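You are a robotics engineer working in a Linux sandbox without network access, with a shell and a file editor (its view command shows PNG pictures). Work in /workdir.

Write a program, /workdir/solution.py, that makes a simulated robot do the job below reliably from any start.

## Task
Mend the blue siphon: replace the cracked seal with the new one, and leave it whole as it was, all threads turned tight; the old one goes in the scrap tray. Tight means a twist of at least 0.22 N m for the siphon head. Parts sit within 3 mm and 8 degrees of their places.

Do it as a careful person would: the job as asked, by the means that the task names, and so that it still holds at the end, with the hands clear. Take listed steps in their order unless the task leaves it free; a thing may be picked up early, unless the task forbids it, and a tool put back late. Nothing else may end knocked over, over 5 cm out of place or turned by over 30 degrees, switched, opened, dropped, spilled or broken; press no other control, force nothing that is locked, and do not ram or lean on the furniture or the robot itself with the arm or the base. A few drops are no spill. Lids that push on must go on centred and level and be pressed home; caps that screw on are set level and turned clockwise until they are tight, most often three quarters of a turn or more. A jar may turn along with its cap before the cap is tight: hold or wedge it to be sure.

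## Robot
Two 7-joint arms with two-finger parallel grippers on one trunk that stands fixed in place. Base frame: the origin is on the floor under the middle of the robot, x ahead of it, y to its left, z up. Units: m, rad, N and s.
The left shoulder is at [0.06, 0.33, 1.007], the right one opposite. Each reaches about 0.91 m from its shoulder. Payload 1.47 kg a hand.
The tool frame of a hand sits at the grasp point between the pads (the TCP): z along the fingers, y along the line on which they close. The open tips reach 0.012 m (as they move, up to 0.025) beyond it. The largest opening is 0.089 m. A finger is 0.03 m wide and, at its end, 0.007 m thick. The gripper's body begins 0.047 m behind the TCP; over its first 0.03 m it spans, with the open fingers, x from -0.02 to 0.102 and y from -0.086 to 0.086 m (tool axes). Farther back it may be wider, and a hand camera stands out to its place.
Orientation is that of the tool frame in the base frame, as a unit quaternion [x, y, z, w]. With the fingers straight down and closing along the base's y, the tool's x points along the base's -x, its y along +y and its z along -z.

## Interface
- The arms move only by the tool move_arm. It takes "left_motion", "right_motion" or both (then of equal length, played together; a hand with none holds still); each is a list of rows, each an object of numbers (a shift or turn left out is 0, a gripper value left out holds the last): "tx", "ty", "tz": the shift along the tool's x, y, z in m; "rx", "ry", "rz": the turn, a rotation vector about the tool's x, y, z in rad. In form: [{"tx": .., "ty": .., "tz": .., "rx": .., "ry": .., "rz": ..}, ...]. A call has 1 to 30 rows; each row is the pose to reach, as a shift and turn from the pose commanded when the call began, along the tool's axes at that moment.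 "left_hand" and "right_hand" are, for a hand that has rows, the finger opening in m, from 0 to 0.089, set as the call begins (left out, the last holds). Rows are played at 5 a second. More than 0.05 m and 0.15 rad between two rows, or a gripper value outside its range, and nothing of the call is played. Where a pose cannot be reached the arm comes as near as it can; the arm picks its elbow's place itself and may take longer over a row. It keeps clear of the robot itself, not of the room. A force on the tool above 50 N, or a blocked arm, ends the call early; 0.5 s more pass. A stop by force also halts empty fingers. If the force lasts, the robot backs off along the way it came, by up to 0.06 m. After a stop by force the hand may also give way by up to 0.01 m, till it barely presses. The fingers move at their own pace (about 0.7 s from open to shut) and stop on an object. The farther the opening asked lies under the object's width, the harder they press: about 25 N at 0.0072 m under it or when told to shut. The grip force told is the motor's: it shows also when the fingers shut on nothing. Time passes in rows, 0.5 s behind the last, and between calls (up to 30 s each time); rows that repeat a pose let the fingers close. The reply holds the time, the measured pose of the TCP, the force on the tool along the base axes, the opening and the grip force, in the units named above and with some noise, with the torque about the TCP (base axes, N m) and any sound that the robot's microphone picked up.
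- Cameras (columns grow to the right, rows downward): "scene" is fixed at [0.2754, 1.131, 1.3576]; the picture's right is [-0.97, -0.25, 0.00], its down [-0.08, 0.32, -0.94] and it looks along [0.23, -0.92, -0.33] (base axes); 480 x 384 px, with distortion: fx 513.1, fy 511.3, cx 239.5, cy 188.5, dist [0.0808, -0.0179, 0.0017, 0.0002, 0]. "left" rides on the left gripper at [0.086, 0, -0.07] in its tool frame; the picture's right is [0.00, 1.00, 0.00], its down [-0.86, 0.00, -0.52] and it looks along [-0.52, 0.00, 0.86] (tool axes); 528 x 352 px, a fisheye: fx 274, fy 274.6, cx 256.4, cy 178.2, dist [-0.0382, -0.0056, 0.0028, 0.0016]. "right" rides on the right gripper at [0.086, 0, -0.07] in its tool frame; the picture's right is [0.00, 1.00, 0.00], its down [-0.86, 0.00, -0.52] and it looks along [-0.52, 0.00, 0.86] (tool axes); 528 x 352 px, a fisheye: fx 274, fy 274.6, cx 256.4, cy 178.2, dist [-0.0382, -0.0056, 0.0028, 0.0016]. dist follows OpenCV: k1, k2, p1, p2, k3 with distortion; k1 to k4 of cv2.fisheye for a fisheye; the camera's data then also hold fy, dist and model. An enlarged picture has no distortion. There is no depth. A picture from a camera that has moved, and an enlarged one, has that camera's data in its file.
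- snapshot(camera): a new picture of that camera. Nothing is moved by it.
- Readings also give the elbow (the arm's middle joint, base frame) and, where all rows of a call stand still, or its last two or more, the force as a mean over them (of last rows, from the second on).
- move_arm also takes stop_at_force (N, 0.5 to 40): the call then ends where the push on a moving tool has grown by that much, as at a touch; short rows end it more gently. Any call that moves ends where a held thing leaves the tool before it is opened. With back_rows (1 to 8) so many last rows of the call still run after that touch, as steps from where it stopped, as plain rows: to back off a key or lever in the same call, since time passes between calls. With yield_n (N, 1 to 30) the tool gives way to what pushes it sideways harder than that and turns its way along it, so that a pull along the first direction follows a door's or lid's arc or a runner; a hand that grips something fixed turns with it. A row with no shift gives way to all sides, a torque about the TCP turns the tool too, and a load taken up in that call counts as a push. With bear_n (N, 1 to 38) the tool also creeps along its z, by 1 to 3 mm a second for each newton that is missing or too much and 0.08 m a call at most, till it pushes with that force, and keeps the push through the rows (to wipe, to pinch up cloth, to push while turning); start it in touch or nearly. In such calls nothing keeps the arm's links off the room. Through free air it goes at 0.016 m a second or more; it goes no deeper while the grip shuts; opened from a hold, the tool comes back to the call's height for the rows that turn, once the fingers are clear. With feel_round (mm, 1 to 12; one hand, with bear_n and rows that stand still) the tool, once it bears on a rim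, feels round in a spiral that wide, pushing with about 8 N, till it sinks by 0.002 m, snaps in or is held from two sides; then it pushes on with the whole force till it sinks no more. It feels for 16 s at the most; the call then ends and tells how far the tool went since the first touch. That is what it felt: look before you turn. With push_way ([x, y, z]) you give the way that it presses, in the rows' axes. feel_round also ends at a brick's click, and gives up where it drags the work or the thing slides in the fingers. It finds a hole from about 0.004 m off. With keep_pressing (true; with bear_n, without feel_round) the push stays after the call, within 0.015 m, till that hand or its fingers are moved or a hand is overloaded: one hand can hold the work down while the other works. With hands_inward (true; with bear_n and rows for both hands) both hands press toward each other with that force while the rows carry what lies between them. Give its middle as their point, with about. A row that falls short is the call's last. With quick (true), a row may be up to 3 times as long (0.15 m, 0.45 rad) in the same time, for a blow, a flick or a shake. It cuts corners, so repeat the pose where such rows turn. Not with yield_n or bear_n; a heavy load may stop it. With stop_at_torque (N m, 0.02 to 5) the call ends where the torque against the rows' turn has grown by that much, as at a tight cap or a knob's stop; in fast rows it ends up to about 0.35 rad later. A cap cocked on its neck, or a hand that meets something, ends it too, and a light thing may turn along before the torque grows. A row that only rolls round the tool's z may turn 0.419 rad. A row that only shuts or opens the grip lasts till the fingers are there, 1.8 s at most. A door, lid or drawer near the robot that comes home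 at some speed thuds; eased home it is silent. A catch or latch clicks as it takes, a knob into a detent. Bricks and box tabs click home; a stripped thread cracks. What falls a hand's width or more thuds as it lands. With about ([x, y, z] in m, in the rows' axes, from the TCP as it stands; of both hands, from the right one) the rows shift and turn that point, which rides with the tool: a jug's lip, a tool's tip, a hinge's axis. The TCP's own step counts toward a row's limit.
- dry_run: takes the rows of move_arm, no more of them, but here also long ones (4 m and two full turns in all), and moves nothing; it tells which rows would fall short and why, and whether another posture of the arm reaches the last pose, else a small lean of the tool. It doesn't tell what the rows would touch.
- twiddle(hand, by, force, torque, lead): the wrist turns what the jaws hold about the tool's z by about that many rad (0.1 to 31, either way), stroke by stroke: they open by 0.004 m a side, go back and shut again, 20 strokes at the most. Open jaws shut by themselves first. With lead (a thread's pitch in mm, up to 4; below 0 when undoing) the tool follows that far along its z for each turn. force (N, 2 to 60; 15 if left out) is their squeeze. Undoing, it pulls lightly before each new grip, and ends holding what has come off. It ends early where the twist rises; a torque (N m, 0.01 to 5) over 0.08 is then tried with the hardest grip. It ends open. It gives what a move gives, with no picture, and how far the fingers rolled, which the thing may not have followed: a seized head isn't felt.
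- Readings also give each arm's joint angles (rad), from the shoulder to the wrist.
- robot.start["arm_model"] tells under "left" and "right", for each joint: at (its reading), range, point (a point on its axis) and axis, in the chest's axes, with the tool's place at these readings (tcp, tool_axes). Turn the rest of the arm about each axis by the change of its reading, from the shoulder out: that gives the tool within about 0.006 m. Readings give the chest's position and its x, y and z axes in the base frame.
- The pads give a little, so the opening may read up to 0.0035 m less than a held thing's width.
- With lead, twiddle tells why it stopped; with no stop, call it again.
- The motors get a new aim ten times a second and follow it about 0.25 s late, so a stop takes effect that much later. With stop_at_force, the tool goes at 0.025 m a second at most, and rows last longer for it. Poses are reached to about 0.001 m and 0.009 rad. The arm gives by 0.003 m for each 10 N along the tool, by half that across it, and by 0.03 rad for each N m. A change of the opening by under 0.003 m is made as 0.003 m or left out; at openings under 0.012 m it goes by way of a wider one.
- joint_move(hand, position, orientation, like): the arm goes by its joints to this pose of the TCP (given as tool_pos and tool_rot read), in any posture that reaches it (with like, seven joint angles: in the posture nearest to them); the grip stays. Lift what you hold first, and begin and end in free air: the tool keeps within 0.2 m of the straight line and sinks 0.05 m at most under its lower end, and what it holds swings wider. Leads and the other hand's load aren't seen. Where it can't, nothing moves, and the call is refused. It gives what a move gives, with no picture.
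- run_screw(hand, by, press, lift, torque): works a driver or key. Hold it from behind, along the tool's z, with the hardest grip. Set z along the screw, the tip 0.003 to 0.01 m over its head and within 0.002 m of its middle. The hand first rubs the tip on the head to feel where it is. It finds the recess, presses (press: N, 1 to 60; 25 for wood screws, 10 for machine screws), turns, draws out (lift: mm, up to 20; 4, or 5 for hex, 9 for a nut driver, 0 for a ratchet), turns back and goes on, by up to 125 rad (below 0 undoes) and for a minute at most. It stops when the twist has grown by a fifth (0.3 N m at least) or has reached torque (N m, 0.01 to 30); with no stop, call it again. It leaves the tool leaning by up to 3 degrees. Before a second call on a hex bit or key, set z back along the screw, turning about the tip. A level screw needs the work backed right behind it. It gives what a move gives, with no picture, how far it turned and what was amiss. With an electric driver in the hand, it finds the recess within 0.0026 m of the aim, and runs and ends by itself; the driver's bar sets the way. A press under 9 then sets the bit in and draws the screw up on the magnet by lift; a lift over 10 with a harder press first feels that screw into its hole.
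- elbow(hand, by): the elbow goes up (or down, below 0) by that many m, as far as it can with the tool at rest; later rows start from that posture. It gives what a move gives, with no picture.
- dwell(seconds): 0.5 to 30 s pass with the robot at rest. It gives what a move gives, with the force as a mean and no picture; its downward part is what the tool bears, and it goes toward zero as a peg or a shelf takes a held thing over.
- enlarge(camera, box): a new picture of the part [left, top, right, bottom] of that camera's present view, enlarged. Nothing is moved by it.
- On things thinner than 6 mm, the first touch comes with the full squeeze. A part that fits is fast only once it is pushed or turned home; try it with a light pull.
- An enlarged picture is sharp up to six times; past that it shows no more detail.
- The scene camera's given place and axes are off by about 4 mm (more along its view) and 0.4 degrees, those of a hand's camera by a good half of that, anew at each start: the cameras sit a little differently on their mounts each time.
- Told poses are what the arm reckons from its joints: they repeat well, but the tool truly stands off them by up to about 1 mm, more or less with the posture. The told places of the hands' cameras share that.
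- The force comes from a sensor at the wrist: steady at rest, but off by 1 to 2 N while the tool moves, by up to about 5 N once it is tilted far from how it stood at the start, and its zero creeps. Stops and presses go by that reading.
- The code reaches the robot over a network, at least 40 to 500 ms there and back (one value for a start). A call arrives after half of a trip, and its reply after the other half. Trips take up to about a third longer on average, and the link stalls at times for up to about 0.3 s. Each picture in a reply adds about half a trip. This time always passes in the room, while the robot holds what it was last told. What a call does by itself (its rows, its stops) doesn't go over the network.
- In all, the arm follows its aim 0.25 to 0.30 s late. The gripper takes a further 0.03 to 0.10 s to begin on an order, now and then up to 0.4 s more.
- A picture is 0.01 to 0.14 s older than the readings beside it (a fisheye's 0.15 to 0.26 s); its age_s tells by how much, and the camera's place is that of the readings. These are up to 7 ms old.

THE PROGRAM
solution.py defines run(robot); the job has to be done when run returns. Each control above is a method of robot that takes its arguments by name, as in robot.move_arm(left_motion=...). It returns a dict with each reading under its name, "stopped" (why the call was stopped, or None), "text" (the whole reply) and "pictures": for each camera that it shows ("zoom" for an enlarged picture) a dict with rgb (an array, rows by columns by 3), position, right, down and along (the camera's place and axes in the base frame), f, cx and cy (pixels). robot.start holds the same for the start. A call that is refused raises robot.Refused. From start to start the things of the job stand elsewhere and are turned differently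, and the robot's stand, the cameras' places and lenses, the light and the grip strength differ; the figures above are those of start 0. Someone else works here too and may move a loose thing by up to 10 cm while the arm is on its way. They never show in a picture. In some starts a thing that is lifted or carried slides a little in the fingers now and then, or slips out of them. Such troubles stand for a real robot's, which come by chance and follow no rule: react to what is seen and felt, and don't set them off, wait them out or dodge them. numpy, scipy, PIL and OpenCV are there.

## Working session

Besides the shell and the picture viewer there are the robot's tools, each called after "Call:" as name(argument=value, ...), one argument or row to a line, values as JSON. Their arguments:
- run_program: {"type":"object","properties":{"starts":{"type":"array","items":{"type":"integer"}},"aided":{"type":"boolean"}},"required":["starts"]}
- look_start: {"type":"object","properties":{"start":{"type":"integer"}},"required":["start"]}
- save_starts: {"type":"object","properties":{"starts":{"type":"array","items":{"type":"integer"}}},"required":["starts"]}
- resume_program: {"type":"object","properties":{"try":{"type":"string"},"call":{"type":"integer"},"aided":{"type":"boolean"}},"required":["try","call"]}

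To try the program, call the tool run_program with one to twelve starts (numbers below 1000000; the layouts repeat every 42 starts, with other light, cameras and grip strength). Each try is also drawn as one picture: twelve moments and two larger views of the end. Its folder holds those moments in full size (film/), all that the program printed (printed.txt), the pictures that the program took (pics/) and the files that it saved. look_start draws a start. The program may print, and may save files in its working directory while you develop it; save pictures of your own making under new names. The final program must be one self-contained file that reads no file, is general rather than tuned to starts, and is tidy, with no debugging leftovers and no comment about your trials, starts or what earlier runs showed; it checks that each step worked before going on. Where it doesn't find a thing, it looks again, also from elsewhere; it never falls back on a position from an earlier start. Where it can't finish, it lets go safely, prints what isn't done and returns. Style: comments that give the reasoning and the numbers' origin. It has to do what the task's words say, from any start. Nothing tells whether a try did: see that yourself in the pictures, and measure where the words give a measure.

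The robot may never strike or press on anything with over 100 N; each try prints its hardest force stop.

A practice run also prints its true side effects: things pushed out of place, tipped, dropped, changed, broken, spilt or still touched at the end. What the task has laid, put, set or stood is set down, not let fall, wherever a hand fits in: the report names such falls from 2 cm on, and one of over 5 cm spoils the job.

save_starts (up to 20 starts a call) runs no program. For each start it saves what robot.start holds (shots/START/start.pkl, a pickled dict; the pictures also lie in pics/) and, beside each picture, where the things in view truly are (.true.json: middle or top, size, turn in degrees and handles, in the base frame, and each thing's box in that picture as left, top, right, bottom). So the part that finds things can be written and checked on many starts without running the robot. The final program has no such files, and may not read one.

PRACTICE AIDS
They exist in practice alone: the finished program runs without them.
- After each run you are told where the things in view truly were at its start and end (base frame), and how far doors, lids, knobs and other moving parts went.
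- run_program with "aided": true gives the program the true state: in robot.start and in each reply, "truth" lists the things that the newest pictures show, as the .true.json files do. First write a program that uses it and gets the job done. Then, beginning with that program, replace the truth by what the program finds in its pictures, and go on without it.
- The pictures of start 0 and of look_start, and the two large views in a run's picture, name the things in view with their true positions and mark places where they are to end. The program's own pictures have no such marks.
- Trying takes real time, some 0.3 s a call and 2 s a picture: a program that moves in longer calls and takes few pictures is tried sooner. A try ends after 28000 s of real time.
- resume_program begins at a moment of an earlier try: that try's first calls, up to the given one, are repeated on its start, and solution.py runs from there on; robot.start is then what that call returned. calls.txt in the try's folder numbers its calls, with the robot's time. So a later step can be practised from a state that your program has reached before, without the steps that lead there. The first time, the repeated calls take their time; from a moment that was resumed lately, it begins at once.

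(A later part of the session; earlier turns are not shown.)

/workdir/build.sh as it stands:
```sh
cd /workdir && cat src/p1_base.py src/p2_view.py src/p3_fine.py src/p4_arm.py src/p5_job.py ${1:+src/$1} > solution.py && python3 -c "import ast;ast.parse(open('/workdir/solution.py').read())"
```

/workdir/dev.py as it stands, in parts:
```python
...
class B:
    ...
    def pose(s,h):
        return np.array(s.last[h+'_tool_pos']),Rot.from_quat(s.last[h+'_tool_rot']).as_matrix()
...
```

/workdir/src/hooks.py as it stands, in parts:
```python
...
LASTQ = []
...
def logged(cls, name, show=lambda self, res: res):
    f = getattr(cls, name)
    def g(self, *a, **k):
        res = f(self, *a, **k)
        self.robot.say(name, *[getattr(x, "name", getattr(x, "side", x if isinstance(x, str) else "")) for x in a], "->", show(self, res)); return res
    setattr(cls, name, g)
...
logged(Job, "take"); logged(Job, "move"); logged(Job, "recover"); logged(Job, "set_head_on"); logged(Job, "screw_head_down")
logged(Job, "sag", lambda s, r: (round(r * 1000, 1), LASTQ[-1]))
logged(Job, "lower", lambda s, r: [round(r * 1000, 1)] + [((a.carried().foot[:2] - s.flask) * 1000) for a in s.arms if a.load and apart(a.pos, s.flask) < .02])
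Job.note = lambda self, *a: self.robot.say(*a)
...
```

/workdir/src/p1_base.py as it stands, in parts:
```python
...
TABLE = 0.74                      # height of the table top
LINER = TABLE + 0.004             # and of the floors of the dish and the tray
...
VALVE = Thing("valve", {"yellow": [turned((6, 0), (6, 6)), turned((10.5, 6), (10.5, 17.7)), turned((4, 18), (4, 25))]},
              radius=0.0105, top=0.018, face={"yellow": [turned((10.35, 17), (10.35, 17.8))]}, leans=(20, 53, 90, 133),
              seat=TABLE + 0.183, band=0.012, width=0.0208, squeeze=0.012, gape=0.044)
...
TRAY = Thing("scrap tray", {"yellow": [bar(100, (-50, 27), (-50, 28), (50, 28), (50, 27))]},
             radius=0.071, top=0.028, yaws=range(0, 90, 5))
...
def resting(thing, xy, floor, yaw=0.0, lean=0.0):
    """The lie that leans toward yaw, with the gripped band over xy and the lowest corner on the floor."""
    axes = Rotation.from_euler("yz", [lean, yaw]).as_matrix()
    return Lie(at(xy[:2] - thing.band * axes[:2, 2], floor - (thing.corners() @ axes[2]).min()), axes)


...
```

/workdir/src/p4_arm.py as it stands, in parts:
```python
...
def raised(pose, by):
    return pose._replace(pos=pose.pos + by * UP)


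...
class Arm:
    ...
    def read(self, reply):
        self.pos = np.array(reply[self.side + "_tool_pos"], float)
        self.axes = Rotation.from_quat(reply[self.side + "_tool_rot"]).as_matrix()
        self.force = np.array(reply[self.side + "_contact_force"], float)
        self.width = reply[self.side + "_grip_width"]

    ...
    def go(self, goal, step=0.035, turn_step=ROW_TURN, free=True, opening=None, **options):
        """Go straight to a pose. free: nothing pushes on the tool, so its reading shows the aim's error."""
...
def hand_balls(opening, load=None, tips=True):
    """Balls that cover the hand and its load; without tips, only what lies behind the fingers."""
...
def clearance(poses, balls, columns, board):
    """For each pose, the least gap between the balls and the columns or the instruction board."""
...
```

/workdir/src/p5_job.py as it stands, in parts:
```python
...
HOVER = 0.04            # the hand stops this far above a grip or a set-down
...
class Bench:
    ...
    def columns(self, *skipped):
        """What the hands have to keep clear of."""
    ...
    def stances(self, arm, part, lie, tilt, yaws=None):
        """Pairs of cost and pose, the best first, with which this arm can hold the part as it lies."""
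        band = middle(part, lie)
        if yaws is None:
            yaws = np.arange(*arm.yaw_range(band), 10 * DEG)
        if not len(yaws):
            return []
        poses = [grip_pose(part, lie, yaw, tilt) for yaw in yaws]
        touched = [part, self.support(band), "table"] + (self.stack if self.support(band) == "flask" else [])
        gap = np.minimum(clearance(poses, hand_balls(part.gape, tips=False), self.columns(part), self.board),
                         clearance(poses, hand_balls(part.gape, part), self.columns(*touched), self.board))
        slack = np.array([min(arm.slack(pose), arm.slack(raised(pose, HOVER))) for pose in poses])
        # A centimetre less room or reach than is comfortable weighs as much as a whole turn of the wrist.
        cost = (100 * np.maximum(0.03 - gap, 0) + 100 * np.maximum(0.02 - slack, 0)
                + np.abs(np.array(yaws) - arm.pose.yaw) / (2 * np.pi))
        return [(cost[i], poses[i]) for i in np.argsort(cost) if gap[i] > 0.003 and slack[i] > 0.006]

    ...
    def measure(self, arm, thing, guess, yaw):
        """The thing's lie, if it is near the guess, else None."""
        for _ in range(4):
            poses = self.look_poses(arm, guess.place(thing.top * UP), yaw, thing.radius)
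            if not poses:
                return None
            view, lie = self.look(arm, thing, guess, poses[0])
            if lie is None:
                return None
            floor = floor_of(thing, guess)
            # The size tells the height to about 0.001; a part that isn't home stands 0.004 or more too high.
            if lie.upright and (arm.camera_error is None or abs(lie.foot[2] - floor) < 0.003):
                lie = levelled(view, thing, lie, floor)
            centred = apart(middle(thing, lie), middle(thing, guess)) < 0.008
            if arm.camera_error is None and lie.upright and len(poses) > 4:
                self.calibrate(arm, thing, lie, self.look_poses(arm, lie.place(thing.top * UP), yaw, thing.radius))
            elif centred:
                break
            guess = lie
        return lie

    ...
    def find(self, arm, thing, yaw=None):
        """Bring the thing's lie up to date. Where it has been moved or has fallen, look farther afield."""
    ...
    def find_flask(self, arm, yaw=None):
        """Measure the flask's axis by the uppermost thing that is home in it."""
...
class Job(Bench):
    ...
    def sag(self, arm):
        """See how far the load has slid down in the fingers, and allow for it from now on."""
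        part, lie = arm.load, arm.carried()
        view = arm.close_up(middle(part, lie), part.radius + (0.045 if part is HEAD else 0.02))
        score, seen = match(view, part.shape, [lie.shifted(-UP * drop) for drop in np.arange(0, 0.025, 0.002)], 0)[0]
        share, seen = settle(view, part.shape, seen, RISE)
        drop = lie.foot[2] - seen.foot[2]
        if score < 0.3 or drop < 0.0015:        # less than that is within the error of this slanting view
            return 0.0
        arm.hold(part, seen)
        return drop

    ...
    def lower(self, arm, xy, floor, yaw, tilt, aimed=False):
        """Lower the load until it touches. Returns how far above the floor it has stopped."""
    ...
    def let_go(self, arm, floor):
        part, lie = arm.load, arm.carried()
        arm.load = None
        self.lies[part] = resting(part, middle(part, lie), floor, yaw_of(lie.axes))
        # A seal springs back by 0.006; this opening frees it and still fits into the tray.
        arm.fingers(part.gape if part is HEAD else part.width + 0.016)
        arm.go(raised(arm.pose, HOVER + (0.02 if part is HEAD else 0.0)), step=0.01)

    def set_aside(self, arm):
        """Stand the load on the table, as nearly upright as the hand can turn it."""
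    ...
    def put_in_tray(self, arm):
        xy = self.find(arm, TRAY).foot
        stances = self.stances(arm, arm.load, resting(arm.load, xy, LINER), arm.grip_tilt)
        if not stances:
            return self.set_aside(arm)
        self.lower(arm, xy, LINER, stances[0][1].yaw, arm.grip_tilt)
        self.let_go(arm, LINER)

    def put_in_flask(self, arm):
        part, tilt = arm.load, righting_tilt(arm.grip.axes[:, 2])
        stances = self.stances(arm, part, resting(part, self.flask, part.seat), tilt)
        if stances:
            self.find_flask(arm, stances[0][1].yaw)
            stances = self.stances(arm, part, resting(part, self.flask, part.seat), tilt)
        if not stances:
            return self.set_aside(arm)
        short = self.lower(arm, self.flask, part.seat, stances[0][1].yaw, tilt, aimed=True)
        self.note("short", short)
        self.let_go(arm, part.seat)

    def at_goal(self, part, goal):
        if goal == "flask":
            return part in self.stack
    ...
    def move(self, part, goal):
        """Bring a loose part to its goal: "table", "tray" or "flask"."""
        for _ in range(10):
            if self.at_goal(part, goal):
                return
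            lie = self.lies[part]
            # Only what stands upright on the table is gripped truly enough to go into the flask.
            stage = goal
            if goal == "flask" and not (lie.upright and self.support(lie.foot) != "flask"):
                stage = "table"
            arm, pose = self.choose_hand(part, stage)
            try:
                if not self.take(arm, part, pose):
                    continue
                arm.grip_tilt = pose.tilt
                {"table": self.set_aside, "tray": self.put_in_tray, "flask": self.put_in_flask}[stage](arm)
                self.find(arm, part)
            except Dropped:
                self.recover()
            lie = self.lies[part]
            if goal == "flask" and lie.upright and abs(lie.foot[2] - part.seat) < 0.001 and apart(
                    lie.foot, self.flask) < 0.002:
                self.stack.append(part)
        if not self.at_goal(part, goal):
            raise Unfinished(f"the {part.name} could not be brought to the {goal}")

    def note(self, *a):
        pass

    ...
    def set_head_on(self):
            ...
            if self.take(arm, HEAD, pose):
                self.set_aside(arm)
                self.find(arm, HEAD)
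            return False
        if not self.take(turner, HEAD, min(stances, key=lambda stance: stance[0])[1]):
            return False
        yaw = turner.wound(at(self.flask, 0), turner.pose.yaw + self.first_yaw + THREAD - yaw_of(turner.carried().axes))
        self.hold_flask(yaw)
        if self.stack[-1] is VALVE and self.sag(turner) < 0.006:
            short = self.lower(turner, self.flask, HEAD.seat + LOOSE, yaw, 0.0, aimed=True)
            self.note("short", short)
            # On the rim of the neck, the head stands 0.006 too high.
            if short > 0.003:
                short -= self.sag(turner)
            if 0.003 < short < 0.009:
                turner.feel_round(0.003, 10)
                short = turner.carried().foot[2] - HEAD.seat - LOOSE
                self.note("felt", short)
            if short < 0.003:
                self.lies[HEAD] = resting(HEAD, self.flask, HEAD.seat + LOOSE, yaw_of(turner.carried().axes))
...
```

View /workdir/runs/020_start8/film.png

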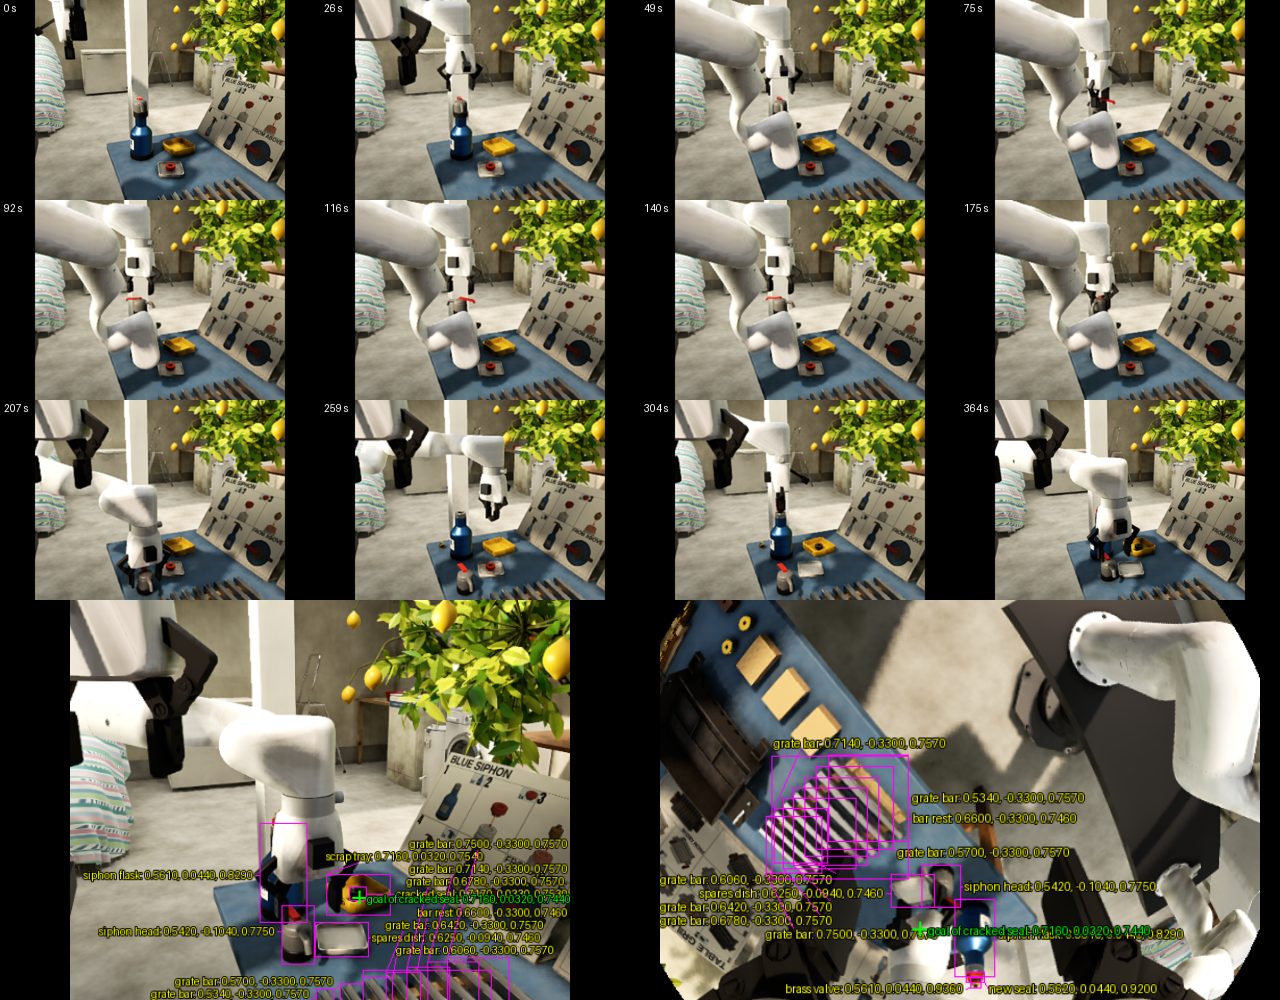

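```bash
cd /workdir && python3 - <<'E'
p='src/p5_job.py'; s=open(p).read()
def rep(a,b,n=1):
    global s
    assert s.count(a)>=1,a
    s=s.replace(a,b)
rep("""                         clearance(poses, hand_balls(part.gape, part), self.columns(*touched), self.board))
        slack = np.array([min(arm.slack(pose), arm.slack(raised(pose, HOVER))) for pose in poses])
""","""                         clearance(poses, hand_balls(part.gape), self.columns(*touched), self.board))
        slack = np.array([min(arm.slack(pose), arm.slack(raised(pose, HOVER))) for pose in poses])
""")
rep("""            # The size tells the height to about 0.001; a part that isn't home stands 0.004 or more too high.
            if lie.upright and (arm.camera_error is None or abs(lie.foot[2] - floor) < 0.003):
""","""            # On the table the size tells the height to about 0.001, which shows whether the floor is the right one.
            if lie.upright and (arm.camera_error is None or floor > TABLE + 0.1 or abs(lie.foot[2] - floor) < 0.003):
""")
rep("""        if stances:
            self.find_flask(arm, stances[0][1].yaw)
            stances = self.stances(arm, part, resting(part, self.flask, part.seat), tilt)
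        if not stances:
            return self.set_aside(arm)
        short = self.lower(arm, self.flask, part.seat, stances[0][1].yaw, tilt, aimed=True)
        self.note("short", short)
        self.let_go(arm, part.seat)
""","""        if stances:
            self.find_flask(arm, stances[0][1].yaw)
            stances = self.stances(arm, part, resting(part, self.flask, part.seat), tilt)
        if stances and abs(self.sag(arm)) < 0.004:
            short = self.lower(arm, self.flask, part.seat, stances[0][1].yaw, tilt, aimed=True)
            # A stem that stops on the edge of its hole, 0.006 too high, slips in once the fingers open.
            if -0.004 < short < 0.009:
                return self.let_go(arm, part.seat)
            arm.go(raised(arm.pose, HOVER), step=0.005)
        self.set_aside(arm)
""")
rep("""        if score < 0.3 or drop < 0.0015:        # less than that is within the error of this slanting view
""","""        self.note("  sag", score, share, drop * 1000)
        if score < 0.3 or abs(drop) < 0.0015:   # less than that is within the error of this slanting view
""")
rep("np.arange(0, 0.025, 0.002)], 0)[0]","np.arange(-0.01, 0.025, 0.002)], 0)[0]")
rep("""        xy = self.find(arm, TRAY).foot
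        stances = self.stances(arm, arm.load, resting(arm.load, xy, LINER), arm.grip_tilt)
        if not stances:
            return self.set_aside(arm)
        self.lower(arm, xy, LINER, stances[0][1].yaw, arm.grip_tilt)
""","""        tilt = arm.pose.tilt
        xy = self.find(arm, TRAY).foot
        stances = self.stances(arm, arm.load, resting(arm.load, xy, LINER), tilt)
        if not stances:
            return self.set_aside(arm)
        self.lower(arm, xy, LINER, stances[0][1].yaw, tilt)
""")
rep("                arm.grip_tilt = pose.tilt\n","")
rep("""            self.note("short", short)
            # On the rim""","""            # On the rim""")
rep("if self.stack[-1] is VALVE and self.sag(turner) < 0.006:","if self.stack[-1] is VALVE and abs(self.sag(turner)) < 0.006:")
open(p,'w').write(s)
p='src/hooks.py'; s=open(p).read()
rep('lambda s, r: [round(r * 1000, 1)]','lambda s, r: [round(float(r) * 1000, 1)]')
rep('logged(Job, "sag", lambda s, r: (round(r * 1000, 1), LASTQ[-1]))\n','')
open(p,'w').write(s)
E
sh build.sh hooks.py
```

```text
(no output)
```

Call:
run_program(
  starts=[8,3],
  aided=true,
)

```text
start 8: the program ran to its end; ended at 629 s after 413 calls; force stops 0; side effects: none; picture: runs/021_start8/film.png
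truly, at the start (base frame, m): siphon flask middle [0.562, 0.044, 0.829], turned -99.0 degrees; new seal middle [0.625, -0.095, 0.753], turned -107.0 degrees; siphon head middle [0.562, 0.043, 0.938], turned -99.0 degrees; scrap top [0.716, 0.032, 0.744], turned -80.0 degrees
truly, at the end (base frame, m): siphon flask middle [0.562, 0.043, 0.829], turned -98.0 degrees; new seal middle [0.563, 0.044, 0.92], turned -37.0 degrees; brass valve middle [0.526, 0.133, 0.75], turned -77.0 degrees; siphon head middle [0.513, -0.164, 0.775], turned -87.0 degrees; cracked seal middle [0.715, 0.035, 0.753], turned -163.0 degrees; scrap top [0.716, 0.032, 0.744], turned -80.0 degrees; scrap tray middle [0.716, 0.032, 0.754], turned -80.0 degrees; spares dish middle [0.625, -0.094, 0.746], turned -107.0 degrees
FAILED 413 Unfinished('the valve could not be brought to the flask')

start 3: the program ran to its end; ended at 388 s after 214 calls; force stops 0; side effects: ss seal on the floor; picture: runs/021_start3/film.png
truly, at the start (base frame, m): siphon flask middle [0.525, -0.004, 0.829], turned -96.0 degrees; new seal middle [0.655, -0.091, 0.753], turned -58.0 degrees; siphon head middle [0.525, -0.004, 0.938], turned -96.0 degrees; scrap top [0.69, 0.105, 0.744], turned -90.0 degrees; grate bar middle [0.484, -0.33, 0.757], turned 0.0 degrees
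truly, at the end (base frame, m): siphon flask middle [0.525, -0.004, 0.829], turned -95.0 degrees; brass valve middle [0.539, 0.135, 0.752], turned -92.0 degrees; siphon head middle [0.492, -0.145, 0.775], turned -146.0 degrees; cracked seal middle [0.691, 0.105, 0.753], turned -101.0 degrees; scrap top [0.69, 0.105, 0.744], turned -90.0 degrees; grate bar middle [0.52, -0.33, 0.757], turned 0.0 degrees; grate bar middle [0.556, -0.33, 0.757], turned 0.0 degrees; grate bar middle [0.484, -0.33, 0.757], turned 0.0 degrees; spares dish middle [0.656, -0.092, 0.746], turned -58.0 degrees; grate bar middle [0.592, -0.33, 0.757], turned 0.0 degrees; grate bar middle [0.628, -0.33, 0.757], turned 0.0 degrees; bar rest middle [0.61, -0.33, 0.746], turned -90.0 degrees; grate bar middle [0.664, -0.33, 0.757], turned 0.0 degrees; grate bar middle [0.7, -0.33, 0.757], turned 0.0 degrees; grate bar middle [0.736, -0.33, 0.757], turned 0.0 degrees; firebrick middle [0.478, -0.483, 0.751], turned 0.0 degrees
FAILED 214 Unfinished('neither hand has the reach and the room to move the new seal')
```

```bash
cd /workdir && tail -n +22 runs/021_start8/log.txt | grep -v '^ \+\(File\|~\|\^\)' | head -70; echo; tail -n +12 runs/021_start3/log.txt | head -50
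```

```text
121 choose_hand cracked seal tray -> ('left', 230, 4)
125 look l cracked seal yaw 230 [564.6  42.3 919.1] y -0.0 lean 0 q [0.84] dguess [ 1.6  0.6 -0.9] err [ 1.6 -0.7 -0.9] -99.00 0
132 take left cracked seal  -> True
134 look l scrap tray yaw 210 [716.5  33.9 754. ] y 10.6 lean 0 q [0.45] dguess [ 4.5 -2.1  0. ] err [0.5 1.9 0. ] -80.00 0
138 lower left     -> [0.3]
142 look l cracked seal yaw 166 [715.6  35.5 752.2] y -0.0 lean 0 q [0.98] dguess [-0.7  1.6 -0.8] err [ 0.6  0.5 -0.8] -163.00 0
142 move cracked seal tray -> None
142 choose_hand new seal flask -> ('left', 173, 0)
147 look l new seal yaw 143 [625.  -94.5 752.8] y -0.0 lean 0 q [1.0] dguess [-3.   1.5 -0.2] err [ 0.   0.5 -0.2] -107.00 0
154 take left new seal  -> True
157 look l flask yaw 170 [562.7  43.9 829. ] y -0.0 lean 0 q [0.74] dguess [-2.   1.4  0. ] err [0.7 0.9 0. ] -98.00 0
158   sag 0.84 0.36 0.61
165 lower left     -> [6.8, array([ 0.5, -0.4])]
169 look l new seal yaw 170 [559.8  44.8 922.6] y -0.0 lean 0 q [0.77] dguess [-3.4  1.3  2.6] err [-1.2  0.8 -1.4] -112.00 14
169 choose_hand new seal table -> ('left', 170, 0)
172 look l new seal yaw 170 [560.7  44.5 923.3] y -0.0 lean 0 q [0.75] dguess [ 1.5 -0.4  3.3] err [-0.3  0.5 -0.7] -112.00 14
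179 take left new seal  -> True
184 lower left     -> [-1.5]
188 look l new seal yaw 292 [645.8 144.  749.8] y -0.0 lean 0 q [1.0] dguess [1.4 4.  0.8] err [1.8 0.  0.8] -12.00 0
188 choose_hand new seal flask -> ('left', 282, 0)
193 look l new seal yaw 292 [645.1 143.7 750.4] y -0.0 lean 0 q [1.0] dguess [-0.8 -0.2  1.4] err [ 1.1 -0.3  1.4] -12.00 0
200 take left new seal  -> True
203 look l flask yaw 280 [562.7  43.7 829. ] y -0.0 lean 0 q [0.72] dguess [-0.  -0.2  0. ] err [0.7 0.7 0. ] -98.00 0
204   sag 0.90 0.13 2.30
208 lower left     -> [4.6, array([0.3, 0.2])]
212 look l new seal yaw 280 [562.2  41.6 925. ] y -0.0 lean 0 q [0.79] dguess [-0.9 -2.4  5. ] err [ 1.2 -1.4  1. ] -14.00 15
212 choose_hand new seal table -> ('left', 280, 0)
215 look l new seal yaw 280 [562.1  42.5 924.6] y -0.0 lean 0 q [0.8] dguess [-0.3  2.   4.6] err [ 1.1 -0.5  0.6] -14.00 15
222 take left new seal  -> True
227 lower left     -> [-2.1]
231 look l new seal yaw 292 [646.8 141.5 749.8] y -0.0 lean 0 q [1.0] dguess [2.5 1.5 0.8] err [-0.2 -2.5  0.8] -21.00 0
231 choose_hand new seal flask -> ('left', 282, 0)
236 look l new seal yaw 292 [647.4 143.1 749.8] y -0.0 lean 0 q [1.0] dguess [0.5 1.7 0.8] err [ 0.4 -0.9  0.8] -21.00 0
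243 take left new seal  -> True
246 look l flask yaw 280 [563.   44.3 829. ] y -0.0 lean 0 q [0.72] dguess [0.3 0.6 0. ] err [1.  1.3 0. ] -98.00 0
247   sag 0.93 0.21 0.66
252 lower left     -> [7.0, array([0.2, 0. ])]
256 look l new seal yaw 280 [563.9  42.  923.3] y -0.0 lean 0 q [0.81] dguess [ 0.6 -2.4  3.3] err [ 1.9 -0.  -0.7] -27.00 15
256 choose_hand new seal table -> ('left', 280, 0)
259 look l new seal yaw 280 [563.5  42.  924.6] y -0.0 lean 0 q [0.82] dguess [-0.5  0.9  4.6] err [1.5 0.  0.6] -27.00 15
266 take left new seal  -> True
271 lower left     -> [-2.5]
275 look l new seal yaw 292 [645.  141.4 750.8] y -0.0 lean 0 q [1.0] dguess [1.1 1.9 1.8] err [ 1.  -2.6  1.8] -35.00 0
275 choose_hand new seal flask -> ('left', 272, 0)
280 look l new seal yaw 292 [645.  143.7 749.9] y -0.0 lean 0 q [1.0] dguess [-0.2  2.6  0.9] err [ 1.  -0.3  0.9] -35.00 0
289 take left new seal  -> True
292 look l flask yaw 270 [563.2  43.6 829. ] y -0.0 lean 0 q [0.85] dguess [ 0.2 -0.7  0. ] err [1.2 0.6 0. ] -98.00 0
293   sag 0.86 0.21 -0.06
300 lower left     -> [0.1, array([-0.2, -0. ])]
304 look l new seal yaw 270 [564.   44.  920.1] y -0.0 lean 0 q [0.99] dguess [1.  0.5 0.1] err [2.  0.  0.1] -37.00 0
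304 move new seal flask -> None
304 choose_hand valve flask -> ('left', 267, 0)
307 look l valve yaw 227 [505.3 137.1 752.3] y -0.0 lean 0 q [1.0] dguess [-0.2 -0.5 -0.2] err [0.3 0.1 0.3] -92.00 0
316 take left valve  -> True
319 look l new seal yaw 270 [563.7  43.2 920.3] y -0.0 lean 0 q [1.0] dguess [-0.3 -0.8  0.3] err [ 1.7 -0.8  0.3] -37.00 0
320   sag 0.37 0.20 16.54
325 lower left     -> [-4.5]
329 look l valve yaw 226 [526.4 133.  751. ] y 12.6 lean 96 q [0.43] dguess [10.1 -5.9 12.2] err [ 0.4 -0.   1. ] -77.00 91
331 look l valve yaw 206 [526.2 132.8 751.1] y 12.9 lean 97 q [0.37] dguess [-0.2 -0.3  0.5] err [ 0.2 -0.2  1.1] -77.00 91
331 choose_hand valve table -> ('left', 193, 25)
336 look l valve yaw 193 [524.2 132.1 746. ] y -0.0 lean 0 q [0.36] dguess [ 10.1   2.1 -19.2] err [-1.8 -0.9 -4. ] -77.00 91
336 take left valve  -> False
336 choose_hand valve flask -> ('left', 267, 0)
338 look l valve yaw 207 [525.  133.3 744.1] y 13.3 lean 88 q [0.49] dguess [-11.3  -1.7  10.3] err [-1.   0.3 -5.9] -77.00 91
338 take left valve  -> False
338 choose_hand valve table -> ('left', 193, 20)
340 look l valve yaw 193 [524.7 132.8 744.1] y 13.5 lean 89 q [0.46] dguess [-0.3 -0.5  0. ] err [-1.3 -0.2 -5.9] -77.00 91
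347 take left valve  -> False
347 choose_hand valve table -> ('left', 194, 20)
351 look l valve yaw 194 [524.3 132.2 744. ] y 13.3 lean 89 q [0.52] dguess [-0.4 -0.5  0.1] err [-1.7 -0.8 -6. ] -77.00 91

76 slip 0.44 -0.49
98 lower left     -> [0.0]
102 look l head yaw 213 [ 492.6 -145.7  774.7] y -146.5 lean 0 q [0.84] dguess [ 0.4 -1.3 -0.3] err [ 0.6 -0.7 -0.3] -146.00 0
102 move head table -> None
102 choose_hand valve table -> ('left', 214, 0)
105 look l valve yaw 214 [526.4  -3.7 937.1] y -0.0 lean 0 q [0.75] dguess [1.1 0.4 1.6] err [1.4 0.3 2.1] -95.00 0
112 take left valve  -> True
117 lower left     -> [1.5]
121 look l valve yaw 218 [539.4 134.3 751.9] y -0.0 lean 0 q [1.0] dguess [-0.7 -2.  -0.6] err [ 0.4 -0.7 -0.1] -92.00 0
121 move valve table -> None
121 choose_hand cracked seal tray -> ('left', 214, 0)
125 look l cracked seal yaw 214 [524.9  -6.2 919.6] y -0.0 lean 0 q [0.94] dguess [-1.2 -2.3 -0.4] err [-0.1 -2.2 -0.4] -95.00 0
132 take left cracked seal  -> True
134 look l scrap tray yaw 214 [690.1 105.2 754. ] y 0.3 lean 0 q [0.75] dguess [-5.9  1.2  0. ] err [0.1 0.2 0. ] -90.00 0
138 lower left     -> [0.0]
142 look l cracked seal yaw 210 [691.9 104.4 752.8] y -0.0 lean 0 q [0.96] dguess [ 1.8 -0.8 -0.2] err [ 0.9 -0.6 -0.2] -101.00 0
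142 move cracked seal tray -> None
142 choose_hand new seal flask -> ('right', -308, 0)
146 look r new seal yaw -308 [657.3 -91.8 756.1] y -0.0 lean 0 q [1.0] dguess [-2.7  0.2  3.1] err [ 2.3 -0.8  3.1] -58.00 0
149 look r new seal yaw -128 [655.8 -90.4 753.3] y -0.0 lean 0 q [1.0] dguess [-1.9  0.8  0.3] err [0.8 0.6 0.3] -58.00 0
152 look r new seal yaw -308 [656.4 -91.2 753.6] y -0.0 lean 0 q [1.0] dguess [-1.3  0.1  0.6] err [ 1.4 -0.2  0.6] -58.00 0
152 calibrate right new seal   -> [array([-0.8, -0.8,  2.1]), array([-0.1,  0.5,  0.4])]
154 look r new seal yaw -308 [656.  -90.6 753.7] y -0.0 lean 0 q [1.0] dguess [-1.7  0.6  0.7] err [1.  0.4 0.7] -58.00 0
161 take right new seal  -> True
164 look r flask yaw -305 [525.3  -2.3 829. ] y -0.0 lean 0 q [0.75] dguess [0.3 3.9 0. ] err [0.3 1.7 0. ] -95.00 0
165   sag 0.91 0.24 -0.03
172 lower right     -> [7.2, array([0.5, 0. ])]
176 look r new seal yaw -305 [523.4  -5.1 926.1] y -0.0 lean 0 q [0.92] dguess [-2.3 -3.   6.1] err [-0.6 -0.1  2.1] -53.00 15
176 choose_hand new seal table -> ('right', -305, 0)
179 look r new seal yaw -305 [523.6  -4.8 926.2] y -0.0 lean 0 q [0.91] dguess [-0.5 -0.7  6.2] err [-0.4  0.2  2.2] -53.00 15
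186 take right new seal  -> True
189   ! right stopped in row 4 (right hand): the held thing left the tool; the commanded pose is now the measured one []
190   ! right  [('heard', 'thud, thud, thud')]
193 look r new seal NONE ([3.248, 1.177, 0.009], 0)
195 scan right new seal    -> [496.3   1.1 740. ]
198 look r new seal NONE ([3.248, 1.177, 0.009], 0)
201 scan right new seal    -> None
201 scan right new seal    -> None
201 scan right new seal    -> None
204 scan right new seal    -> None
206 scan right new seal    -> None
208 scan right new seal    -> None
210 scan right new seal    -> [ 527.5 -138.3  740. ]
212 look r new seal yaw -93 [ 530.  -127.   756.9] y -54.4 lean 84 q [0.0] dguess [-2.7 18.6 16. ] err [-2718.  -1304.    747.9] 46.00 0
214 look r new seal yaw -93 [ 527.8 -126.5  756.9] y -54.3 lean 85 q [0.0] dguess [-2.2  0.5  0.2] err [-2720.2 -1303.5   747.9] 46.00 0
214 recover -> None
214 Traceback (most recent call last):
  File "solution.py", line 1444, in run
    j.mend(); print("done", j.robot.n)
    ~~~~~~^^
```

View /workdir/runs/021_start3/film.png

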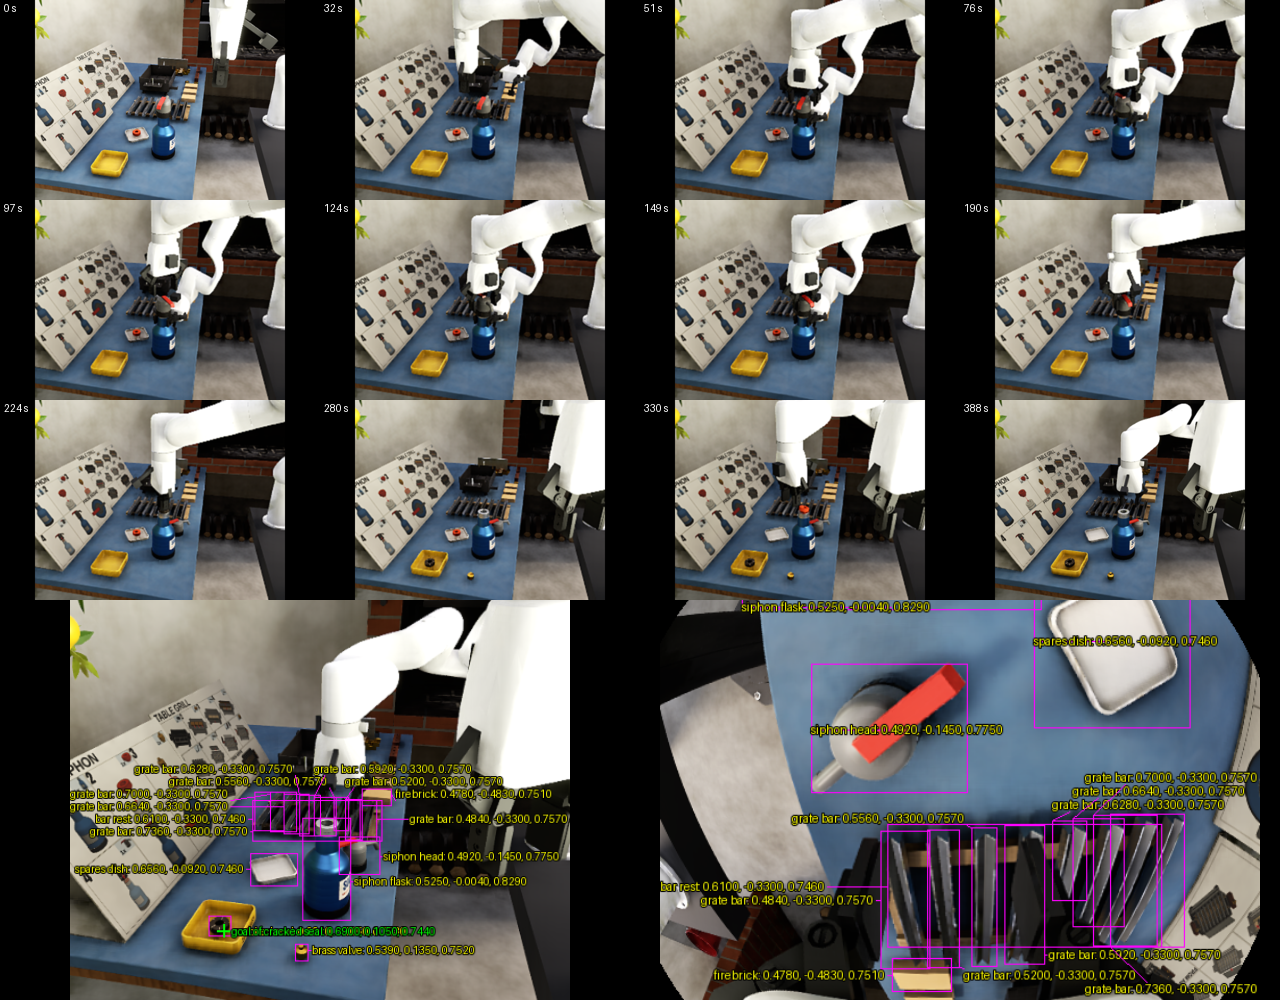

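```bash
cd /workdir && ls old; grep -n "def put_in\|def lower\|def seat\|def insert" -A28 old/p5_job.py | head -120; grep -h -i "short\|lower" runs/01[45]_*/log.txt | head -80
```

```text
hooks_v1.py
p1_base.py
p2_view.py
p3_fine.py
p4_arm.py
p5_job.py
x.py
x_tol.pygrep: runs/01[45]_*/log.txt: No such file or directory
```

```bash
cd /workdir && sed -n '/^16[6-9] \|^17[0-9] \|^18[0-9] \|^190 /p' runs/021_start3/moves.txt | cut -c1-170; echo;  sed -n '/^15[9] \|^16[0-9] \|^20[5-9] \|^29[4-9] \|^30[0-1] /p' runs/021_start8/moves.txt | cut -c1-170
```

```text
166 t316.9 r n3 [0.5256, -0.0019, 0.9834] yaw 55.2 tilt -0.0 F[0.1, -0.7, -0.2] T[0.09, -0.01, -0.02] w0.0276 15.7 q[0.115, 0.387, 0.611, 1.562, -0.227, 1.265, 2.939] el[
167 t318.5 r n4 [0.5256, -0.0019, 0.969] yaw 55.2 tilt -0.0 F[-0.3, -0.4, -0.2] T[0.07, -0.05, 0.0] w0.0276 15.8 q[0.117, 0.394, 0.604, 1.595, -0.23, 1.227, 2.943] el[0.2
168 t320.2 r n5 [0.5255, -0.0021, 0.9551] yaw 55.1 tilt 0.4 F[-0.5, -0.3, -0.4] T[0.06, -0.09, -0.01] w0.0276 15.3 q[0.093, 0.415, 0.637, 1.616, -0.265, 1.203, 2.965] el[
169 t321.2 r n1 [0.5256, -0.002, 0.9554] yaw 55.1 tilt 0.4 F[-0.3, -0.3, -0.2] T[0.07, -0.07, -0.01] w0.0276 15.7 q[0.093, 0.415, 0.637, 1.616, -0.265, 1.203, 2.965] el[0
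170 t322.1 r n1 [0.5241, -0.001, 0.9553] yaw 55.2 tilt 0.4 F[0.0, -0.3, -0.3] T[0.06, -0.02, -0.01] w0.0276 15.9 q[0.093, 0.414, 0.639, 1.62, -0.265, 1.201, 2.967] el[0.2
171 t323.1 r n1 [0.5259, -0.002, 0.9553] yaw 55.1 tilt 0.4 F[0.0, -0.4, -0.5] T[0.07, -0.02, -0.01] w0.0276 15.6 q[0.093, 0.415, 0.637, 1.616, -0.265, 1.203, 2.965] el[0.
172 t325.1 r n17 [0.5259, -0.0018, 0.9512] yaw 55.1 tilt 0.4 F[-0.2, -0.1, 0.1] T[0.02, -0.08, -0.01] w0.0276 15.6 q[0.094, 0.419, 0.634, 1.623, -0.267, 1.192, 2.967] el[
173 t326.8 r n4 [0.5259, -0.0018, 0.9512] yaw 55.1 tilt 0.4 F[-0.3, -0.1, -0.2] T[0.04, -0.07, -0.01] w0.0439 0.1 q[0.094, 0.419, 0.634, 1.623, -0.267, 1.192, 2.967] el[0
174 t328.6 r n5 [0.5255, -0.0025, 0.9914] yaw 55.2 tilt -0.0 F[-0.2, -0.5, -0.4] T[0.09, -0.06, -0.01] w0.0439 0.0 q[0.096, 0.387, 0.637, 1.546, -0.234, 1.286, 2.943] el[
175 t329.9 r n2 [0.5576, 0.043, 0.993] yaw 55.0 tilt -0.1 F[0.1, -0.2, -0.1] T[0.05, -0.01, 0.0] w0.0439 0.0 q[0.255, 0.6, 0.592, 1.229, -0.325, 1.403, 2.995] el[0.2481, 
177 t332.1 r n4 [0.5574, 0.0427, 0.9931] yaw 55.2 tilt -0.1 F[-0.3, -0.2, -0.2] T[0.04, -0.06, -0.01] w0.052 0.1 q[0.253, 0.599, 0.593, 1.232, -0.325, 1.401, 2.995] el[0.
178 t333.0 r n1 [0.5562, 0.0408, 0.9941] yaw 55.2 tilt -0.1 F[-0.1, -0.1, -0.1] T[0.03, -0.04, -0.01] w0.052 0.0 q[0.248, 0.59, 0.593, 1.243, -0.321, 1.4, 2.993] el[0.246
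180 t334.7 r n2 [0.5239, -0.0033, 0.984] yaw 55.1 tilt -0.3 F[0.2, -0.3, 0.0] T[0.05, 0.0, -0.01] w0.052 0.2 q[0.105, 0.375, 0.62, 1.58, -0.225, 1.257, 2.939] el[0.203, -
182 t336.8 r n5 [0.5244, -0.0043, 0.964] yaw 55.1 tilt -0.1 F[-0.3, -0.4, -0.4] T[0.07, -0.06, 0.0] w0.052 0.1 q[0.106, 0.387, 0.609, 1.621, -0.232, 1.206, 2.943] el[0.20
183 t338.5 r n5 [0.524, -0.0031, 0.9441] yaw 55.2 tilt -0.1 F[0.0, -0.5, -0.1] T[0.09, -0.03, -0.01] w0.052 0.0 q[0.079, 0.412, 0.642, 1.656, -0.264, 1.159, 2.965] el[0.2
184 t340.5 r n4 [0.5239, -0.0032, 0.9443] yaw 55.1 tilt -0.1 F[-0.1, -0.4, 0.0] T[0.09, -0.03, -0.01] w0.0276 15.4 q[0.079, 0.412, 0.642, 1.656, -0.264, 1.161, 2.965] el[
185 t342.2 r n5 [0.5246, -0.0037, 0.9566] yaw 55.2 tilt -0.1 F[-0.3, -0.4, -0.7] T[0.07, -0.07, 0.0] w0.0276 15.8 q[0.08, 0.401, 0.642, 1.634, -0.253, 1.19, 2.957] el[0.2
186 t343.8 r n4 [0.5242, -0.0039, 0.989] yaw 55.2 tilt -0.1 F[-0.3, -0.3, -0.6] T[0.06, -0.06, -0.01] w0.0276 15.7 q[0.087, 0.38, 0.642, 1.564, -0.234, 1.274, 2.943] el[0
187 t347.4 r n14 [0.4932, 0.05, 0.9491] yaw 164.8 tilt 0.0 F[-0.4, -0.3, -0.5] T[0.06, -0.08, 0.0] w0.0276 15.5 q[-0.021, 0.559, 0.958, 1.585, -0.476, 1.251, 1.285] el[0.
188 t350.7 r n13 [0.4638, 0.1001, 0.9138] yaw -93.2 tilt -0.2 F[-0.4, -0.4, -0.2] T[0.08, -0.08, 0.0] w0.0276 15.5 q[-0.024, 0.826, 1.206, 1.548, -0.791, 1.326, -0.237] e
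189 t352.4 r n4 [0.4641, 0.1007, 0.8131] yaw -93.2 tilt -0.1 F[-0.4, 0.1, -0.5] T[0.01, -0.07, -0.01] w0.0221 0.1 q[0.007, 0.946, 1.091, 1.637, -0.908, 1.147, -0.176] el[
190 t354.3 r n6 [0.4639, 0.0997, 0.8634] yaw -93.4 tilt 0.0 F[-0.1, -0.2, -0.5] T[0.04, -0.05, 0.0] w0.0221 0.1 q[-0.014, 0.869, 1.141, 1.614, -0.836, 1.218, -0.208] el[0

159 t289.4 l n3 [0.5633, 0.0444, 0.9854] yaw 170.4 tilt -0.3 F[0.3, 0.2, 0.1] T[-0.02, 0.01, 0.0] w0.0281 15.0 q[1.213, 0.524, -0.927, 1.497, 0.431, 1.337, 0.082] el[0.16
160 t290.9 l n4 [0.562, 0.0436, 0.9699] yaw 170.4 tilt -0.2 F[0.3, 0.2, 0.0] T[0.0, 0.03, 0.0] w0.0281 15.0 q[1.223, 0.532, -0.92, 1.534, 0.429, 1.295, 0.084] el[0.159, 0
161 t292.5 l n5 [0.5628, 0.0443, 0.956] yaw 170.4 tilt -0.2 F[0.3, 0.1, 0.2] T[0.0, 0.05, -0.01] w0.0281 14.3 q[1.22, 0.539, -0.909, 1.562, 0.436, 1.26, 0.075] el[0.16, 0
162 t293.4 l n1 [0.5621, 0.0431, 0.9571] yaw 170.4 tilt -0.1 F[0.4, 0.2, 0.2] T[-0.02, 0.05, 0.0] w0.0281 14.7 q[1.222, 0.538, -0.909, 1.56, 0.436, 1.264, 0.079] el[0.16,
163 t294.2 l n1 [0.5615, 0.0444, 0.9568] yaw 170.4 tilt -0.1 F[0.5, 0.2, 0.0] T[-0.01, 0.06, -0.01] w0.0281 14.7 q[1.225, 0.534, -0.911, 1.567, 0.433, 1.26, 0.079] el[0.1
164 t295.2 l n1 [0.5623, 0.0438, 0.9567] yaw 170.4 tilt -0.1 F[0.3, 0.0, 0.0] T[0.01, 0.04, -0.01] w0.0281 15.3 q[1.222, 0.538, -0.909, 1.56, 0.435, 1.262, 0.079] el[0.16
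165 t297.6 l n17 [0.5627, 0.0435, 0.9519] yaw 170.4 tilt -0.1 F[0.4, -0.2, 0.3] T[0.04, 0.05, -0.01] w0.0281 15.5 q[1.218, 0.541, -0.904, 1.569, 0.438, 1.25, 0.077] el[0.
166 t299.4 l n4 [0.5627, 0.0436, 0.9519] yaw 170.4 tilt -0.2 F[0.6, -0.2, 0.1] T[0.03, 0.08, -0.01] w0.044 0.1 q[1.215, 0.539, -0.901, 1.571, 0.445, 1.25, 0.072] el[0.161
167 t301.1 l n5 [0.5628, 0.0438, 0.9917] yaw 170.4 tilt -0.2 F[0.6, 0.0, -0.1] T[0.01, 0.09, 0.0] w0.044 0.0 q[1.199, 0.51, -0.906, 1.487, 0.41, 1.346, 0.096] el[0.1611, 
168 t302.2 l n2 [0.509, 0.0536, 0.9941] yaw 170.4 tilt -0.2 F[0.6, -0.2, -0.4] T[0.05, 0.08, -0.02] w0.044 0.0 q[1.403, 0.288, -0.969, 1.74, 0.257, 1.246, 0.204] el[0.120
205 t351.5 l n3 [0.5625, 0.0429, 0.9866] yaw -79.7 tilt 0.0 F[0.4, -0.1, -0.3] T[0.04, 0.06, -0.01] w0.0281 14.6 q[1.375, 0.707, -1.244, 1.473, 0.67, 1.44, 1.868] el[0.14
206 t353.0 l n4 [0.5622, 0.0428, 0.9715] yaw -79.7 tilt 0.1 F[0.3, 0.1, -0.2] T[-0.01, 0.04, 0.0] w0.0281 14.7 q[1.381, 0.716, -1.232, 1.506, 0.679, 1.405, 1.861] el[0.14
207 t354.6 l n5 [0.5631, 0.0434, 0.9576] yaw -79.7 tilt 0.1 F[0.7, 0.2, 0.0] T[-0.03, 0.1, 0.0] w0.0281 14.9 q[1.381, 0.726, -1.222, 1.532, 0.689, 1.374, 1.852] el[0.1482
208 t357.3 l n17 [0.5633, 0.0435, 0.951] yaw -79.7 tilt 0.1 F[0.8, -0.1, 0.2] T[0.01, 0.09, 0.0] w0.0281 14.5 q[1.381, 0.73, -1.215, 1.545, 0.693, 1.36, 1.848] el[0.148, 
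209 t359.1 l n4 [0.5632, 0.0434, 0.951] yaw -79.7 tilt 0.5 F[0.4, 0.4, -0.2] T[-0.04, 0.06, 0.01] w0.0435 0.0 q[1.384, 0.733, -1.216, 1.545, 0.689, 1.358, 1.852] el[0.147
294 t475.1 l n3 [0.5627, 0.0423, 0.9832] yaw -89.7 tilt -0.2 F[0.6, -0.5, 0.3] T[0.06, 0.08, 0.0] w0.0281 14.4 q[1.34, 0.642, -1.148, 1.491, 0.592, 1.389, 1.738] el[0.151
295 t476.6 l n4 [0.5632, 0.0444, 0.9686] yaw -89.6 tilt 0.0 F[0.3, 0.2, -0.2] T[-0.03, 0.05, 0.01] w0.0281 14.9 q[1.344, 0.649, -1.14, 1.525, 0.599, 1.353, 1.728] el[0.15
296 t478.2 l n5 [0.5634, 0.0432, 0.9549] yaw -89.6 tilt -0.2 F[0.5, 0.0, -0.2] T[0.01, 0.07, 0.02] w0.0281 14.9 q[1.344, 0.661, -1.127, 1.55, 0.611, 1.321, 1.721] el[0.15
297 t479.1 l n1 [0.5627, 0.0437, 0.9545] yaw -89.6 tilt 0.0 F[0.7, -0.1, -0.1] T[0.02, 0.09, 0.0] w0.0281 15.2 q[1.349, 0.658, -1.129, 1.557, 0.609, 1.318, 1.721] el[0.15
298 t480.0 l n1 [0.564, 0.0433, 0.9548] yaw -89.6 tilt 0.0 F[0.6, 0.1, -0.3] T[-0.02, 0.09, 0.01] w0.0281 14.9 q[1.342, 0.661, -1.127, 1.55, 0.611, 1.321, 1.721] el[0.151
299 t480.8 l n1 [0.5626, 0.0437, 0.9544] yaw -89.6 tilt 0.0 F[0.5, -0.1, -0.2] T[0.02, 0.07, 0.01] w0.0281 15.0 q[1.347, 0.658, -1.129, 1.555, 0.609, 1.318, 1.723] el[0.1
300 t484.4 l n17 [0.563, 0.0434, 0.9437] yaw -89.6 tilt 0.0 F[0.5, 0.1, 0.0] T[-0.01, 0.07, 0.02] w0.0281 14.8 q[1.346, 0.667, -1.119, 1.574, 0.616, 1.295, 1.716] el[0.15
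301 t486.1 l n4 [0.563, 0.0434, 0.9437] yaw -89.6 tilt 0.0 F[0.7, 0.3, 0.0] T[-0.04, 0.09, 0.01] w0.0444 0.0 q[1.346, 0.667, -1.119, 1.574, 0.616, 1.295, 1.716] el[0.1501
```

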